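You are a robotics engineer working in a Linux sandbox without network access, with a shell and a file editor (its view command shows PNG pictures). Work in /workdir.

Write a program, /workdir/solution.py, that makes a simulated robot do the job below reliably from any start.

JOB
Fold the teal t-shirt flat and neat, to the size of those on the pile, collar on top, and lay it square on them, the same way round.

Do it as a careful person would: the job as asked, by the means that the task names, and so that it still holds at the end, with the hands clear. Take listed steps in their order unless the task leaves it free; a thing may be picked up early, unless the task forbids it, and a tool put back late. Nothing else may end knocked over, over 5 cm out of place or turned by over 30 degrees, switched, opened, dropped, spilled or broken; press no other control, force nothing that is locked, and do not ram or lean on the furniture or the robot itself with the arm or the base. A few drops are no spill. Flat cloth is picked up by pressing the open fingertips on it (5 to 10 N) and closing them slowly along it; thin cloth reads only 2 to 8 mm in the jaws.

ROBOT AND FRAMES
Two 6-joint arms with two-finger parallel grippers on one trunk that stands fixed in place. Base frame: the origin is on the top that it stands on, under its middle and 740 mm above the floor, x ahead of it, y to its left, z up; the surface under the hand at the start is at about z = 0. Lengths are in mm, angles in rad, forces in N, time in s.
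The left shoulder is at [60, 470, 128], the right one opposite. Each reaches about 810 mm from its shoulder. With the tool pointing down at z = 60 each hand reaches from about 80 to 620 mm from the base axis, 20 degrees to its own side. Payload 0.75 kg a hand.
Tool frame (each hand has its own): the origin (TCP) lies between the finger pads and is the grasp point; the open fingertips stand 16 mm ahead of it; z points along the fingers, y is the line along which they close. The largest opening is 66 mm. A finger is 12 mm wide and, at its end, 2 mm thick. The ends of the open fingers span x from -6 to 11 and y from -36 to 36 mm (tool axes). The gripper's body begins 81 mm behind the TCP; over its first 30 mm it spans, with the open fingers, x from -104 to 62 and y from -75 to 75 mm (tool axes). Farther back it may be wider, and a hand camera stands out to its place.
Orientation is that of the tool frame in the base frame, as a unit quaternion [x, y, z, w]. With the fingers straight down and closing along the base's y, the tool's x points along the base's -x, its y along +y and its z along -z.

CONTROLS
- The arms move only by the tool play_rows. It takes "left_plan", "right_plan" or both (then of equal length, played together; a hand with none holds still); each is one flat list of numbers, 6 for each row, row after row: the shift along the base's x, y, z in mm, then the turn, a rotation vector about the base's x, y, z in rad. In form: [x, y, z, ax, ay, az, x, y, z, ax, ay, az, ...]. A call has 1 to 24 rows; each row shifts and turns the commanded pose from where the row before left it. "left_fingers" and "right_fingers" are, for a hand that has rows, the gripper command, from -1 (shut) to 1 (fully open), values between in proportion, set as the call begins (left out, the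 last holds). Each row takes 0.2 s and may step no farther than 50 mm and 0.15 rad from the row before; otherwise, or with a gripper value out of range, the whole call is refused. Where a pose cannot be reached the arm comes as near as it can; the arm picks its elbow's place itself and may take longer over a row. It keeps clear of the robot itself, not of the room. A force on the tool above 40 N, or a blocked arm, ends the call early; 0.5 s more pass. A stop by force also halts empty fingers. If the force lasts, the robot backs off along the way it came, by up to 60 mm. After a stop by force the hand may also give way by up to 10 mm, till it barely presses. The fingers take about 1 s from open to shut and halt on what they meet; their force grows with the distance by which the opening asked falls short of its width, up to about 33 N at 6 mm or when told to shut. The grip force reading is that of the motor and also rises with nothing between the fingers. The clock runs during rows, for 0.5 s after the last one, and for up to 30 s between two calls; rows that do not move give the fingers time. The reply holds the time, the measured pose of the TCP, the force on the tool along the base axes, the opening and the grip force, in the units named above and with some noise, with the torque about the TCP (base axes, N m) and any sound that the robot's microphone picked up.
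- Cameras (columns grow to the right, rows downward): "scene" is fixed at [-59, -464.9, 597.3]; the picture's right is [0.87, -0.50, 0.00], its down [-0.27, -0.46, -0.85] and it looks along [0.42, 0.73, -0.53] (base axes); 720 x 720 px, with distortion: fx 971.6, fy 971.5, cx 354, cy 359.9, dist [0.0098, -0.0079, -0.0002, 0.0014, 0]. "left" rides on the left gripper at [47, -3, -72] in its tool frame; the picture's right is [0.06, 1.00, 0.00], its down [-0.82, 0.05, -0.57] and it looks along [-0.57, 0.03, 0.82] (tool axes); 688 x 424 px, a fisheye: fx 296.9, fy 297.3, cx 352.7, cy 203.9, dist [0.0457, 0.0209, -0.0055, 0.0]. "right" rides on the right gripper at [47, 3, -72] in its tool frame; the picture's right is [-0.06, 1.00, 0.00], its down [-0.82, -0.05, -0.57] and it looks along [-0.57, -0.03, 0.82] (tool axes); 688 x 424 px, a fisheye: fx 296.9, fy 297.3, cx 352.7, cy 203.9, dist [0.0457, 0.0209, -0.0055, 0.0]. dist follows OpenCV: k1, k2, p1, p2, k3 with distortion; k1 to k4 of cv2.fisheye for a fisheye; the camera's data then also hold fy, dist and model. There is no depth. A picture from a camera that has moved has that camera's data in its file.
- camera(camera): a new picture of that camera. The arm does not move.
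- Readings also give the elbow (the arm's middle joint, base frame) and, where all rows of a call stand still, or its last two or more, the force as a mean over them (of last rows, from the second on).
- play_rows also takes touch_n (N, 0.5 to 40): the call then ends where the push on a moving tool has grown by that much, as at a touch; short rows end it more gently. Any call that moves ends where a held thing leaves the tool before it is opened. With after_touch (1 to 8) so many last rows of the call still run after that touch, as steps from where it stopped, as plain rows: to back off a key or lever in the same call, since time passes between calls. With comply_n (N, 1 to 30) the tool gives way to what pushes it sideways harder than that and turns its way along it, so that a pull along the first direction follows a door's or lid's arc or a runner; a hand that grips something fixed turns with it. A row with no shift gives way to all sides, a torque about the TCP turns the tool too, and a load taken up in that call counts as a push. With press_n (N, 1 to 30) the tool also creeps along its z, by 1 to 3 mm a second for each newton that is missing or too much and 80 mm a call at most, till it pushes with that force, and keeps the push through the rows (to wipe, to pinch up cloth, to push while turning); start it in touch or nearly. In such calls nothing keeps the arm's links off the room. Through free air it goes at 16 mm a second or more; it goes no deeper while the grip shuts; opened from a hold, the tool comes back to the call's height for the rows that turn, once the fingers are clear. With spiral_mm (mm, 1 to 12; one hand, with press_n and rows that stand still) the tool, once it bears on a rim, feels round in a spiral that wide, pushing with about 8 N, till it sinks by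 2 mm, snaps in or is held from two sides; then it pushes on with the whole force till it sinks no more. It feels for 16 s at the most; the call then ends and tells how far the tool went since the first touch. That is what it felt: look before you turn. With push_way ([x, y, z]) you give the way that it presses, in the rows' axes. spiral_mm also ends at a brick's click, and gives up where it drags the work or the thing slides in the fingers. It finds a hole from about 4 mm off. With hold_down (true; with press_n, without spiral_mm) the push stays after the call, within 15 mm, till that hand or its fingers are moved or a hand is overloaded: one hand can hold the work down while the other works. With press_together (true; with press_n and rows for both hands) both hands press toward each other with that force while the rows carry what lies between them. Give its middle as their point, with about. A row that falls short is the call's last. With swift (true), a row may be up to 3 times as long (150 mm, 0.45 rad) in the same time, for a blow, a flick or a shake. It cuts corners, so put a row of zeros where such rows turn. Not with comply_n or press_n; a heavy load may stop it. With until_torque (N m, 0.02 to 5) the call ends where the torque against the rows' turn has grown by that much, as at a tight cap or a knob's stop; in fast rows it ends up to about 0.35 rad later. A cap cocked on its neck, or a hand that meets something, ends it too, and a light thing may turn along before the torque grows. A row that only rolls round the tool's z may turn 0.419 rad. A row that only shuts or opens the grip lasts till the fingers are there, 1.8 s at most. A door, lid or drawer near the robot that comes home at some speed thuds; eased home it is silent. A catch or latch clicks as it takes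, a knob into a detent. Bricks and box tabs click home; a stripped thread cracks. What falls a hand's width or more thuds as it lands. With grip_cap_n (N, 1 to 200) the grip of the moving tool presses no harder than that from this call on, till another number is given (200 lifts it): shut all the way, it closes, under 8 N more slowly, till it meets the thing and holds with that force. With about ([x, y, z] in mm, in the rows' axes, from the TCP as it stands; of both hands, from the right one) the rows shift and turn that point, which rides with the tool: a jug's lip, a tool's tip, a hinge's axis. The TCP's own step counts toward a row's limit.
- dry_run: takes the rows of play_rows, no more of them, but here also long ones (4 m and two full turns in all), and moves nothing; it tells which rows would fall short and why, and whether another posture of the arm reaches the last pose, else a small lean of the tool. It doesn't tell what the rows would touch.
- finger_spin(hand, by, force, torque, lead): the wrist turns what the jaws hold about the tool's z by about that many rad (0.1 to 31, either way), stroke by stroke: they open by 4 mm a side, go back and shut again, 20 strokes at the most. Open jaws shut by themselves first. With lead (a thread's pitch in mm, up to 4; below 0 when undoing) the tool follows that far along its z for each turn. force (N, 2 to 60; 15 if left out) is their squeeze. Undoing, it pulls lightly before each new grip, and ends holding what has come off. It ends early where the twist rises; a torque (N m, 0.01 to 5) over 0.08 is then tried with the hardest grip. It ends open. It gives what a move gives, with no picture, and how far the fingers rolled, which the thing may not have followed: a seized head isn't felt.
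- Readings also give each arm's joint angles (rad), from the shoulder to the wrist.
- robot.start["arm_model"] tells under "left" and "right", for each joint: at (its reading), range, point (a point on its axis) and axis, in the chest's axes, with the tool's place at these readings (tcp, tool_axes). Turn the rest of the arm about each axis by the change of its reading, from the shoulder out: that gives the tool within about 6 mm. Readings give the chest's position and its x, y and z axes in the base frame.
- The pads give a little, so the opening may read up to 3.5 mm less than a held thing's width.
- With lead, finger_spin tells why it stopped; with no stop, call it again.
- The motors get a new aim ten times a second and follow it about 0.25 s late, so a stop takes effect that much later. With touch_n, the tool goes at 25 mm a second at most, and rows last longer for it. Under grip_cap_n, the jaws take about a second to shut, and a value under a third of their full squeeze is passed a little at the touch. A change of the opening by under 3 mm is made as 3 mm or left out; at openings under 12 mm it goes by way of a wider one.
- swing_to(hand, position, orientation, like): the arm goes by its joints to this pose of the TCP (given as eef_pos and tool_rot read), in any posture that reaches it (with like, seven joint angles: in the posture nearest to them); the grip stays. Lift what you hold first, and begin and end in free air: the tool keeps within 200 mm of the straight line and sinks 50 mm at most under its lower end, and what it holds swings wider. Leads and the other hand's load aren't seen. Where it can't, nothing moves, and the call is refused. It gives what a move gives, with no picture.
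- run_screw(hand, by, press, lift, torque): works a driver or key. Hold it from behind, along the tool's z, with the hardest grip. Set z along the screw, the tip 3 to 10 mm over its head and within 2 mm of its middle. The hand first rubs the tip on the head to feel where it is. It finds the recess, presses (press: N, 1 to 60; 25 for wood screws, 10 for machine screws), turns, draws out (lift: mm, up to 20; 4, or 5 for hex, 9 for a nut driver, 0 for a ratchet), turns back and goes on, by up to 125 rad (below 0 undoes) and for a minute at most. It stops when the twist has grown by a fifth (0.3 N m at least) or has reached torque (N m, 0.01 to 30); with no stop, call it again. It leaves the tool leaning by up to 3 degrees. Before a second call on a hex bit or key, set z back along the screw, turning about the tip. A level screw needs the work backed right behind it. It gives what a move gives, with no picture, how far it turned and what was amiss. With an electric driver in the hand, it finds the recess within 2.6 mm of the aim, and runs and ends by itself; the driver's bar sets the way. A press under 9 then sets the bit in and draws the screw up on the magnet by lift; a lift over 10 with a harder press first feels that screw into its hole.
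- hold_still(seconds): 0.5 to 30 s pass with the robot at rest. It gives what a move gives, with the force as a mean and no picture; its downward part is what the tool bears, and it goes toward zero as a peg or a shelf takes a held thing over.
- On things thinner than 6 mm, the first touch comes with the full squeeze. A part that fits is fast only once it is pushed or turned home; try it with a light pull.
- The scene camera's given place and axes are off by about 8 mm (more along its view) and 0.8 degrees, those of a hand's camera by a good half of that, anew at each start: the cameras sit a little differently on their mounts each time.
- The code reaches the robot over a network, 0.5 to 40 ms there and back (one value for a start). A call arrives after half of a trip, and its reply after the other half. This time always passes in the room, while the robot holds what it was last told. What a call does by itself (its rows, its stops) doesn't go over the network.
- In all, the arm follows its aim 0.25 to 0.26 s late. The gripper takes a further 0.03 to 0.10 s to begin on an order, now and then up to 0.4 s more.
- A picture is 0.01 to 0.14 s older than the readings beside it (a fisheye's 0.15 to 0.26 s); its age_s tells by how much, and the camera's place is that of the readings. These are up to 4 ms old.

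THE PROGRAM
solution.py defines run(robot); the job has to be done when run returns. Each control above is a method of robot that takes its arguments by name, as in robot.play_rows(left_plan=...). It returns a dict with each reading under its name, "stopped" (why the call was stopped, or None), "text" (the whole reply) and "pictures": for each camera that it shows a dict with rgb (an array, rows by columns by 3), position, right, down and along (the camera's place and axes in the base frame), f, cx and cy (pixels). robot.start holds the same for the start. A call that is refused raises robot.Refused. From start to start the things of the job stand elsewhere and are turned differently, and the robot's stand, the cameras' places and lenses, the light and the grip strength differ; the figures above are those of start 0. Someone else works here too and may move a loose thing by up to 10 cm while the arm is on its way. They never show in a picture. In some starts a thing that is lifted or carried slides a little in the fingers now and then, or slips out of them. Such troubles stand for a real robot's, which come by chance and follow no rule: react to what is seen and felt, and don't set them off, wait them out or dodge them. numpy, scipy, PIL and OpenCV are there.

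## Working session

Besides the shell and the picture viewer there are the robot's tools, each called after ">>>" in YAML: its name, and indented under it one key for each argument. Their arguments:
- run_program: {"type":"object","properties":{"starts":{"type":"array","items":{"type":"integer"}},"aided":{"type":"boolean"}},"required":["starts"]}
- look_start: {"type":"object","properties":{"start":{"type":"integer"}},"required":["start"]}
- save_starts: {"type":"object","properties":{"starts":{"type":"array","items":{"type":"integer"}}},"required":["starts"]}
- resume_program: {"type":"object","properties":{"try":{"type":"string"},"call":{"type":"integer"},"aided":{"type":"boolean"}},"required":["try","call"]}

Start 0 reads:
t: 0.0
left_eef_pos: [317.2, 155.0, 262.7]
left_tool_rot: [0.002, 1.0, 0.007, -0.004]
left_force: [0.0, -0.9, -0.2]
left_wrist_torque: [0.0, 0.0, 0.01]
left_finger_gap: 65.9
left_finger_force: 0.0
left_joint angles: [0.887, 0.187, 0.0, 1.215, 0.0, 1.758, 0.881]
left_elbow: [132.0, 381.2, 411.9]
right_eef_pos: [322.1, -142.4, 227.6]
right_tool_rot: [-0.003, 1.0, -0.005, -0.003]
right_force: [-0.7, -0.4, 0.0]
right_wrist_torque: [0.02, -0.01, 0.0]
right_finger_gap: 65.9
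right_finger_force: 0.0
right_joint angles: [0.897, 0.216, 0.0, 1.29, 0.0, 1.648, 0.89]
right_elbow: [137.0, -374.1, 407.8]
chest position: [-0.0, 0.1, 128.1]
chest axes: [[1.0, 0.0003, 0.0], [-0.0003, 1.0, 0.0], [0.0, 0.0, 1.0]]
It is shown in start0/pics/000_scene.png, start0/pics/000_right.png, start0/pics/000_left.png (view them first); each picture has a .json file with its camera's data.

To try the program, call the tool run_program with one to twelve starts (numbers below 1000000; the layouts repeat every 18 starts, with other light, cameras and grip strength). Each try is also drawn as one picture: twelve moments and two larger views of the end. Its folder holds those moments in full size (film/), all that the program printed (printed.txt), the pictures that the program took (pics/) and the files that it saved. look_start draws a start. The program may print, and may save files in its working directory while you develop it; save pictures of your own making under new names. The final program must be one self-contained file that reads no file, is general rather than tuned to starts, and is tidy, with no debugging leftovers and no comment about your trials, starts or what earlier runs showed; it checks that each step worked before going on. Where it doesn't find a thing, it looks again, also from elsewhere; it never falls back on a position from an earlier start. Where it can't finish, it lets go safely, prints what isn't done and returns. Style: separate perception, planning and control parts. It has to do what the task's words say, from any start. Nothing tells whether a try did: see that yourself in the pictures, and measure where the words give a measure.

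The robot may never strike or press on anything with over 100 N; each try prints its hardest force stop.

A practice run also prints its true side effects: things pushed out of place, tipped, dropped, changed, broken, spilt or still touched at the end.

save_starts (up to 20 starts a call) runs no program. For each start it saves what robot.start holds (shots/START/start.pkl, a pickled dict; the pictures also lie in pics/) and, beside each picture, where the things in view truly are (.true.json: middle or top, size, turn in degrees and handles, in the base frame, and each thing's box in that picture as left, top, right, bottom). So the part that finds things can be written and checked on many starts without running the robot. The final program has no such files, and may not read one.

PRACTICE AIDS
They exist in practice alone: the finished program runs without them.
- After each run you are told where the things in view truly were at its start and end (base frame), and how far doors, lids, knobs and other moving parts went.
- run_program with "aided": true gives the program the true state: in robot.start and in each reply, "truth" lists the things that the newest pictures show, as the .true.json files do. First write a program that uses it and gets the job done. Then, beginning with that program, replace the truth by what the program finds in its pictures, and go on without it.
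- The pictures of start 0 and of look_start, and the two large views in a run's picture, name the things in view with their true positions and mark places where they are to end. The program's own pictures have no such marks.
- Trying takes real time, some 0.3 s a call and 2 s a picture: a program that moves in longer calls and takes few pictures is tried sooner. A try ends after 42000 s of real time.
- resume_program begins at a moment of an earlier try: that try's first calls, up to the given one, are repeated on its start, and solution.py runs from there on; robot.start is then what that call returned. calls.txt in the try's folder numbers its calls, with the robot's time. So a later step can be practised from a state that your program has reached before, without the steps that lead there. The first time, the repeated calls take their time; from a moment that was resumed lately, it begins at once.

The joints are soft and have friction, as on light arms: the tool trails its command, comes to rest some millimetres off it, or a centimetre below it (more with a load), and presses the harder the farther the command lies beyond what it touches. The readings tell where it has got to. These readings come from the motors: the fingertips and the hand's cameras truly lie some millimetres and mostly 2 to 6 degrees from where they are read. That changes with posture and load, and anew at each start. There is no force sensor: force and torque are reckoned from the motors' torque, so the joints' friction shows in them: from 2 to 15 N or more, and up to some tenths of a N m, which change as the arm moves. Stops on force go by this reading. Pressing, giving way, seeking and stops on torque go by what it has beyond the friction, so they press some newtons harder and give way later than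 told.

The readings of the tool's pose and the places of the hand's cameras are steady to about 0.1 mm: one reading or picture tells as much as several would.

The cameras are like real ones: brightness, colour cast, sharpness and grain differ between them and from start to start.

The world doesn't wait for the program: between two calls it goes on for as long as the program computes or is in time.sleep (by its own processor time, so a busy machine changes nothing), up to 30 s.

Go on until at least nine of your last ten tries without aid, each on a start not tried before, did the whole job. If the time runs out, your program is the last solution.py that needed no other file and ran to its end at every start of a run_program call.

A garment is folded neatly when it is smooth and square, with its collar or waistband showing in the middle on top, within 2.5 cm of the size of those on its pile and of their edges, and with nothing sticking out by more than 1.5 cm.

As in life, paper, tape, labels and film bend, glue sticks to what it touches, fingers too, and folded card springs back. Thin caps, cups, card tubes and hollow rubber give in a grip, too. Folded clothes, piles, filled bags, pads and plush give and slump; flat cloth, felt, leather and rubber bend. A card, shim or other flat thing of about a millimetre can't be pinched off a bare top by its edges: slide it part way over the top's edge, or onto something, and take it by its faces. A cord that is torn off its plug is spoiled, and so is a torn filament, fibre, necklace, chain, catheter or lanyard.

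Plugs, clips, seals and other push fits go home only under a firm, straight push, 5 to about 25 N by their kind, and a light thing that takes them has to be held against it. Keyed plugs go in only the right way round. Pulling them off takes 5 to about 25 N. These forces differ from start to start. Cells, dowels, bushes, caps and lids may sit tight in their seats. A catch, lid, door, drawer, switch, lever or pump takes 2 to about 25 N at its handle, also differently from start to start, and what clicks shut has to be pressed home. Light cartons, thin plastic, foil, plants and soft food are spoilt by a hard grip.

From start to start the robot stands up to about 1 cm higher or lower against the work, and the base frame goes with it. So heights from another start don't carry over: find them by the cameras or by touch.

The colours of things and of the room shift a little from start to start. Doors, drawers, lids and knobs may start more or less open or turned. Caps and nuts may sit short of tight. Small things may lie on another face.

```bash
cd /workdir; ls -laR . | head -50; cat start0/pics/*.json; nproc; python3 -c "import cv2, scipy, numpy; print(cv2.__version__, scipy.__version__, numpy.__version__)"
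```

```text
.:
total 16
drwxr-xr-x  4 agent agent 4096 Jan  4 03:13 .
drwxr-xr-x 22 root  root  4096 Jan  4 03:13 ..
drwxr-xr-x  2 agent agent 4096 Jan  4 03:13 pics
drwxr-xr-x  3 agent agent 4096 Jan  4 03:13 start0

./pics:
total 8
drwxr-xr-x 2 agent agent 4096 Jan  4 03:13 .
drwxr-xr-x 4 agent agent 4096 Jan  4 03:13 ..

./start0:
total 12
drwxr-xr-x 3 agent agent 4096 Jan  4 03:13 .
drwxr-xr-x 4 agent agent 4096 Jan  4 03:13 ..
drwxr-xr-x 2 agent agent 4096 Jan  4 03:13 pics

./start0/pics:
total 1300
drwxr-xr-x 2 agent agent   4096 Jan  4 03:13 .
drwxr-xr-x 3 agent agent   4096 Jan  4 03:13 ..
-rw-r--r-- 1 agent agent    268 Jan  1  1970 000_left.json
-rw-r--r-- 1 agent agent 312709 Jan  1  1970 000_left.png
-rw-r--r-- 1 agent agent    271 Jan  1  1970 000_right.json
-rw-r--r-- 1 agent agent 334443 Jan  1  1970 000_right.png
-rw-r--r-- 1 agent agent    275 Jan  1  1970 000_scene.json
-rw-r--r-- 1 agent agent 658244 Jan  1  1970 000_scene.png
{"position": [270.8, 152.9, 333.4], "right": [-0.0568, 0.9982, 0.0158], "down": [0.8219, 0.0377, 0.5684], "along": [0.5668, 0.0453, -0.8226], "f": 296.9, "cx": 352.7, "cy": 203.9, "fy": 297.3, "dist": [0.0457, 0.0209, -0.0055, 0.0], "model": "fisheye", "age_s": 0.242}{"position": [275.2, -140.3, 299.1], "right": [0.0529, 0.9985, -0.0092], "down": [0.8205, -0.0383, 0.5703], "along": [0.5691, -0.0376, -0.8214], "f": 296.9, "cx": 352.7, "cy": 203.9, "fy": 297.3, "dist": [0.0457, 0.0209, -0.0055, 0.0], "model": "fisheye", "age_s": 0.235}{"position": [-59.0, -464.9, 597.3], "right": [0.8651, -0.5016, 0.0], "down": [-0.2666, -0.4598, -0.8471], "along": [0.4249, 0.7328, -0.5315], "f": 971.6, "cx": 354.0, "cy": 359.9, "fy": 971.5, "dist": [0.0098, -0.0079, -0.0002, 0.0014, 0], "model": "radial", "age_s": 0.049}2
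4.12.0 1.16.1 2.3.5
```

View /workdir/start0/pics/000_scene.png

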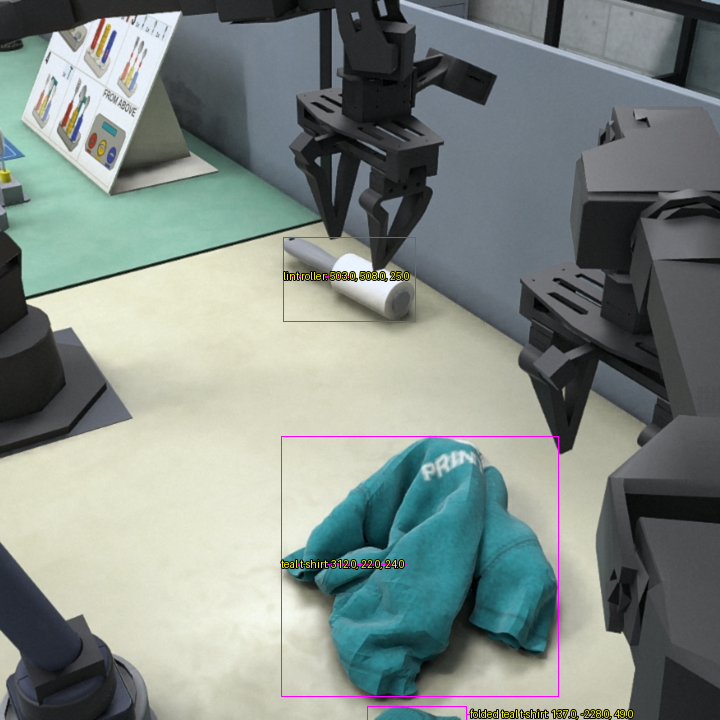

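View /workdir/start0/pics/000_right.png

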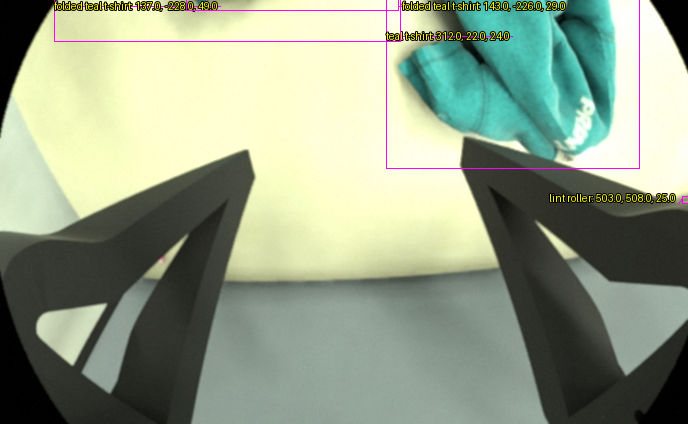

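View /workdir/start0/pics/000_left.png

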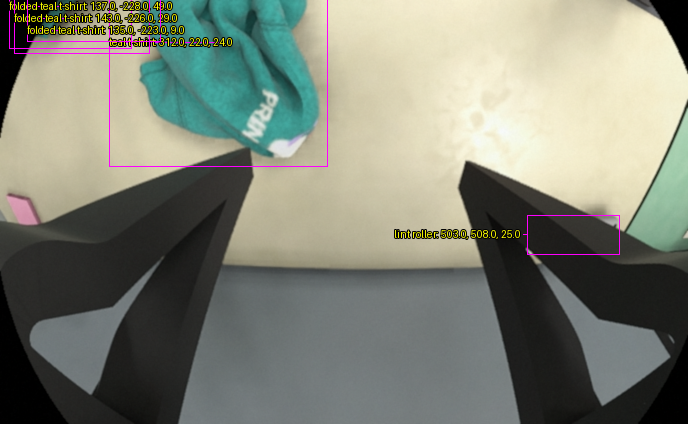

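>>> save_starts:
  starts: [0,1,2,3,4,5,6,7,8,9,10,11,12,13,14,15,16,17]

```text
shots/0: start.pkl, pics/000_scene.true.json, pics/000_right.true.json, pics/000_left.true.json
shots/1: start.pkl, pics/000_scene.true.json, pics/000_right.true.json, pics/000_left.true.json
shots/2: start.pkl, pics/000_scene.true.json, pics/000_right.true.json, pics/000_left.true.json
shots/3: start.pkl, pics/000_scene.true.json, pics/000_right.true.json, pics/000_left.true.json
shots/4: start.pkl, pics/000_scene.true.json, pics/000_right.true.json, pics/000_left.true.json
shots/5: start.pkl, pics/000_scene.true.json, pics/000_right.true.json, pics/000_left.true.json
shots/6: start.pkl, pics/000_scene.true.json, pics/000_right.true.json, pics/000_left.true.json
shots/7: start.pkl, pics/000_scene.true.json, pics/000_right.true.json, pics/000_left.true.json
shots/8: start.pkl, pics/000_scene.true.json, pics/000_right.true.json, pics/000_left.true.json
shots/9: start.pkl, pics/000_scene.true.json, pics/000_right.true.json, pics/000_left.true.json
shots/10: start.pkl, pics/000_scene.true.json, pics/000_right.true.json, pics/000_left.true.json
shots/11: start.pkl, pics/000_scene.true.json, pics/000_right.true.json, pics/000_left.true.json
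shots/12: start.pkl, pics/000_scene.true.json, pics/000_right.true.json, pics/000_left.true.json
shots/13: start.pkl, pics/000_scene.true.json, pics/000_right.true.json, pics/000_left.true.json
shots/14: start.pkl, pics/000_scene.true.json, pics/000_right.true.json, pics/000_left.true.json
shots/15: start.pkl, pics/000_scene.true.json, pics/000_right.true.json, pics/000_left.true.json
shots/16: start.pkl, pics/000_scene.true.json, pics/000_right.true.json, pics/000_left.true.json
shots/17: start.pkl, pics/000_scene.true.json, pics/000_right.true.json, pics/000_left.true.json
```

>>> look_start:
  start: 1

```text
t: 0.0
left_eef_pos: [351.2, 225.8, 223.5]
left_tool_rot: [0.002, 1.0, 0.005, -0.006]
left_force: [0.3, -0.6, -0.2]
left_wrist_torque: [-0.02, 0.01, -0.01]
left_finger_gap: 65.9
left_finger_force: 0.0
left_joint angles: [0.698, 0.08, 0.0, 1.487, 0.0, 1.59, 0.695]
left_elbow: [124.0, 416.0, 421.9]
right_eef_pos: [334.7, -110.4, 222.3]
right_tool_rot: [-0.002, 1.0, -0.007, -0.005]
right_force: [0.3, 0.0, -0.7]
right_wrist_torque: [0.01, 0.02, 0.0]
right_finger_gap: 65.9
right_finger_force: 0.0
right_joint angles: [0.918, 0.346, 0.0, 1.121, 0.0, 1.695, 0.915]
right_elbow: [156.0, -345.5, 390.0]
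chest position: [-0.0, 0.2, 128.0]
chest axes: [[1.0, 0.0001, 0.0], [-0.0001, 1.0, 0.0], [0.0, 0.0, 1.0]]
pictures: runs/002_start1/pics/000_scene.png, runs/002_start1/pics/000_right.png, runs/002_start1/pics/000_left.png
```

```bash
cd /workdir; ls; ls shots/0 shots/0/pics; cat shots/0/pics/000_scene.true.json; echo; cat shots/0/pics/000_left.true.json; echo; python3 -c "
import pickle
s=pickle.load(open('shots/0/start.pkl','rb'))
for k,v in s.items():
    if k=='pictures':
        for c,p in v.items(): print(c,{a:(b if a!='rgb' else b.shape) for a,b in p.items()})
    else: print(k,v)
"
```

```text
pics
runs
shots
start0
shots/0:
pics
start.pkl

shots/0/pics:
000_left.json
000_left.png
000_left.true.json
000_right.json
000_right.png
000_right.true.json
000_scene.json
000_scene.png
000_scene.true.json
{"time_s": 0.0, "things": [{"name": "teal t-shirt", "centre": [312.0, 22.0, 24.0], "corners": [[367.0, -72.0, 4.0], [411.0, 88.0, 34.0], [201.0, 86.0, 11.0], [201.0, -67.0, 6.0]], "top_z": 69.0, "own_corners": [[281.0, 36.0, 1.0], [272.0, 12.0, 1.0], [329.0, -67.0, 1.0], [214.0, 90.0, 1.0]], "lies_open": 0.25, "neck": [322.0, 68.0, 1.0], "box": [281, 436, 558, 696]}, {"name": "folded teal t-shirt", "centre": [137.0, -228.0, 49.0], "corners": [[55.0, -335.0, 48.0], [253.0, -284.0, 54.0], [188.0, -110.0, 56.0], [6.0, -204.0, 49.0]], "top_z": 60.0, "box": [367, 706, 466, 728]}, {"name": "folded teal t-shirt", "centre": [143.0, -226.0, 29.0], "corners": [[64.0, -335.0, 30.0], [260.0, -281.0, 33.0], [191.0, -108.0, 36.0], [13.0, -205.0, 31.0]], "top_z": 39.0}, {"name": "folded teal t-shirt", "centre": [135.0, -223.0, 9.0], "corners": [[52.0, -327.0, 11.0], [248.0, -282.0, 16.0], [188.0, -108.0, 17.0], [7.0, -196.0, 12.0]], "top_z": 19.0}, {"name": "lint roller", "centre": [503.0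, 508.0, 25.0], "size": [217.0, 51.0, 51.0], "yaw": -78.0, "tilt": 0, "foot_top_z": [0.0, 51.0], "handles": [[492.0, 563.0, 25.0]], "box": [283, 237, 415, 321]}]}
{"time_s": 0.0, "things": [{"name": "teal t-shirt", "centre": [312.0, 22.0, 24.0], "corners": [[367.0, -72.0, 4.0], [411.0, 88.0, 34.0], [201.0, 86.0, 11.0], [201.0, -67.0, 6.0]], "top_z": 69.0, "own_corners": [[281.0, 36.0, 1.0], [272.0, 12.0, 1.0], [329.0, -67.0, 1.0], [214.0, 90.0, 1.0]], "lies_open": 0.25, "neck": [322.0, 68.0, 1.0], "box": [109, -77, 327, 166]}, {"name": "folded teal t-shirt", "centre": [137.0, -228.0, 49.0], "corners": [[55.0, -335.0, 48.0], [253.0, -284.0, 54.0], [188.0, -110.0, 56.0], [6.0, -204.0, 49.0]], "top_z": 60.0, "box": [9, -119, 131, 48]}, {"name": "folded teal t-shirt", "centre": [143.0, -226.0, 29.0], "corners": [[64.0, -335.0, 30.0], [260.0, -281.0, 33.0], [191.0, -108.0, 36.0], [13.0, -205.0, 31.0]], "top_z": 39.0, "box": [14, -125, 149, 53]}, {"name": "folded teal t-shirt", "centre": [135.0, -223.0, 9.0], "corners": [[52.0, -327.0, 11.0], [248.0, -282.0, 16.0], [188.0, -108.0, 17.0], [7.0, -196.0, 12.0]], "top_z": 19.0, "box": [27, -129, 160, 41]}, {"name": "lint roller", "centre": [503.0, 508.0, 25.0], "size": [217.0, 51.0, 51.0], "yaw": -78.0, "tilt": 0, "foot_top_z": [0.0, 51.0], "handles": [[492.0, 563.0, 25.0]], "box": [527, 215, 619, 254]}]}
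stopped None
text t: 0.0
left_eef_pos: [317.2, 155.0, 262.7]
left_tool_rot: [0.002, 1.0, 0.007, -0.004]
left_force: [0.0, -0.9, -0.2]
left_wrist_torque: [0.0, 0.0, 0.01]
left_finger_gap: 65.9
left_finger_force: 0.0
left_joint angles: [0.887, 0.187, 0.0, 1.215, 0.0, 1.758, 0.881]
left_elbow: [132.0, 381.2, 411.9]
right_eef_pos: [322.1, -142.4, 227.6]
right_tool_rot: [-0.003, 1.0, -0.005, -0.003]
right_force: [-0.7, -0.4, 0.0]
right_wrist_torque: [0.02, -0.01, 0.0]
right_finger_gap: 65.9
right_finger_force: 0.0
right_joint angles: [0.897, 0.216, 0.0, 1.29, 0.0, 1.648, 0.89]
right_elbow: [137.0, -374.1, 407.8]
chest position: [-0.0, 0.1, 128.1]
chest axes: [[1.0, 0.0003, 0.0], [-0.0003, 1.0, 0.0], [0.0, 0.0, 1.0]]
t 0.0
left_eef_pos [317.2, 155.0, 262.7]
left_tool_rot [0.002, 1.0, 0.007, -0.004]
left_force [0.0, -0.9, -0.2]
left_wrist_torque [0.0, 0.0, 0.01]
left_finger_gap 65.9
left_finger_force 0.0
left_joint angles [0.887, 0.187, 0.0, 1.215, 0.0, 1.758, 0.881]
left_elbow [132.0, 381.2, 411.9]
right_eef_pos [322.1, -142.4, 227.6]
right_tool_rot [-0.003, 1.0, -0.005, -0.003]
right_force [-0.7, -0.4, 0.0]
right_wrist_torque [0.02, -0.01, 0.0]
right_finger_gap 65.9
right_finger_force 0.0
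right_joint angles [0.897, 0.216, 0.0, 1.29, 0.0, 1.648, 0.89]
right_elbow [137.0, -374.1, 407.8]
chest position [-0.0, 0.1, 128.1]
chest axes [[1.0, 0.0003, 0.0], [-0.0003, 1.0, 0.0], [0.0, 0.0, 1.0]]
scene {'position': array([ -59. , -464.9,  597.3]), 'right': array([ 0.8651, -0.5016,  0.    ]), 'down': array([-0.2666, -0.4598, -0.8471]), 'along': array([ 0.4249,  0.7328, -0.5315]), 'f': 971.6, 'cx': 354.0, 'cy': 359.9, 'fy': 971.5, 'dist': array([ 0.0098, -0.0079, -0.0002,  0.0014,  0.    ]), 'model': 'radial', 'age_s': 0.049, 'rgb': (720, 720, 3)}
right {'position': array([ 275.2, -140.3,  299.1]), 'right': array([ 0.0529,  0.9985, -0.0092]), 'down': array([ 0.8205, -0.0383,  0.5703]), 'along': array([ 0.5691, -0.0376, -0.8214]), 'f': 296.9, 'cx': 352.7, 'cy': 203.9, 'fy': 297.3, 'dist': array([ 0.0457,  0.0209, -0.0055,  0.    ]), 'model': 'fisheye', 'age_s': 0.235, 'rgb': (424, 688, 3)}
left {'position': array([270.8, 152.9, 333.4]), 'right': array([-0.0568,  0.9982,  0.0158]), 'down': array([0.8219, 0.0377, 0.5684]), 'along': array([ 0.5668,  0.0453, -0.8226]), 'f': 296.9, 'cx': 352.7, 'cy': 203.9, 'fy': 297.3, 'dist': array([ 0.0457,  0.0209, -0.0055,  0.    ]), 'model': 'fisheye', 'age_s': 0.242, 'rgb': (424, 688, 3)}
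arm_model {'left': {'at': [0.8861, 0.18727, 0.0, 1.21405, -0.0007, 1.75685, 0.88157], 'range': [[-3.05433, 3.05433], [-1.81514, 1.22173], [0.0, 0.0], [0.03491, 3.10669], [-3.05433, 3.05433], [-1.8326, 2.19911], [-3.05433, 3.05433]], 'point': [[60.0, 470.0, -48.0], [60.0, 470.0, 0.0], [60.0, 470.0, 0.0], [132.3, 381.4, 283.7], [257.0, 228.7, 317.4], [319.3, 152.4, 334.3], [318.3, 153.7, 229.6]], 'axis': [[0.0, 0.0, -1.0], [0.7746, 0.6324, 0.0], [0.0, 0.0, 0.0], [0.7746, 0.6324, 0.0], [-0.6233, 0.7636, -0.1687], [0.7746, 0.6325, 0.0006], [0.01, -0.0132, 0.9999]], 'slides': [False, False, False, False, False, False, False], 'tcp': [317.4, 155.0, 134.6], 'tool_axes': [[-1.0, 0.0036, 0.0093], [0.0038, 0.9999, 0.0132], [-0.0092, 0.0132, -0.9999]]}, 'right': {'at': [0.89623, 0.21642, 0.0, 1.29032, -0.0007, 1.64811, 0.88925], 'range': [[-3.05433, 3.05433], [-1.81514, 1.22173], [0.0, 0.0], [0.03491, 3.10669], [-3.05433, 3.05433], [-1.8326, 2.19911], [-3.05433, 3.05433]], 'point': [[60.0, -470.0, -48.0], [60.0, -470.0, 0.0], [60.0, -470.0, 0.0], [136.5, -374.3, 280.3], [261.2, -218.4, 293.1], [323.5, -140.4, 299.5], [322.7, -141.6, 194.7]], 'axis': [[0.0, 0.0, 1.0], [-0.781, 0.6245, 0.0], [0.0, 0.0, 0.0], [-0.781, 0.6245, 0.0], [0.6232, 0.7794, 0.064], [-0.781, 0.6245, -0.0007], [-0.0078, -0.0108, -0.9999]], 'slides': [False, False, False, False, False, False, False], 'tcp': [322.0, -142.6, 99.7], 'tool_axes': [[-1.0, -0.0061, 0.0071], [-0.0062, 0.9999, -0.0108], [-0.007, -0.0108, -0.9999]]}}
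```

```bash
cd /workdir; mkdir -p tmp; python3 -c "
from PIL import Image, ImageDraw
for part in range(2):
    M=Image.new('RGB',(1620,1620))
    for i in range(9):
        s=part*9+i
        im=Image.open(f'shots/{s}/pics/000_scene.png').convert('RGB').resize((540,540))
        ImageDraw.Draw(im).text((5,5),str(s),fill=(255,0,0))
        M.paste(im,((i%3)*540,(i//3)*540))
    M.save(f'tmp/scenes{part}.jpg',quality=90)
"
```

```text
(no output)
```

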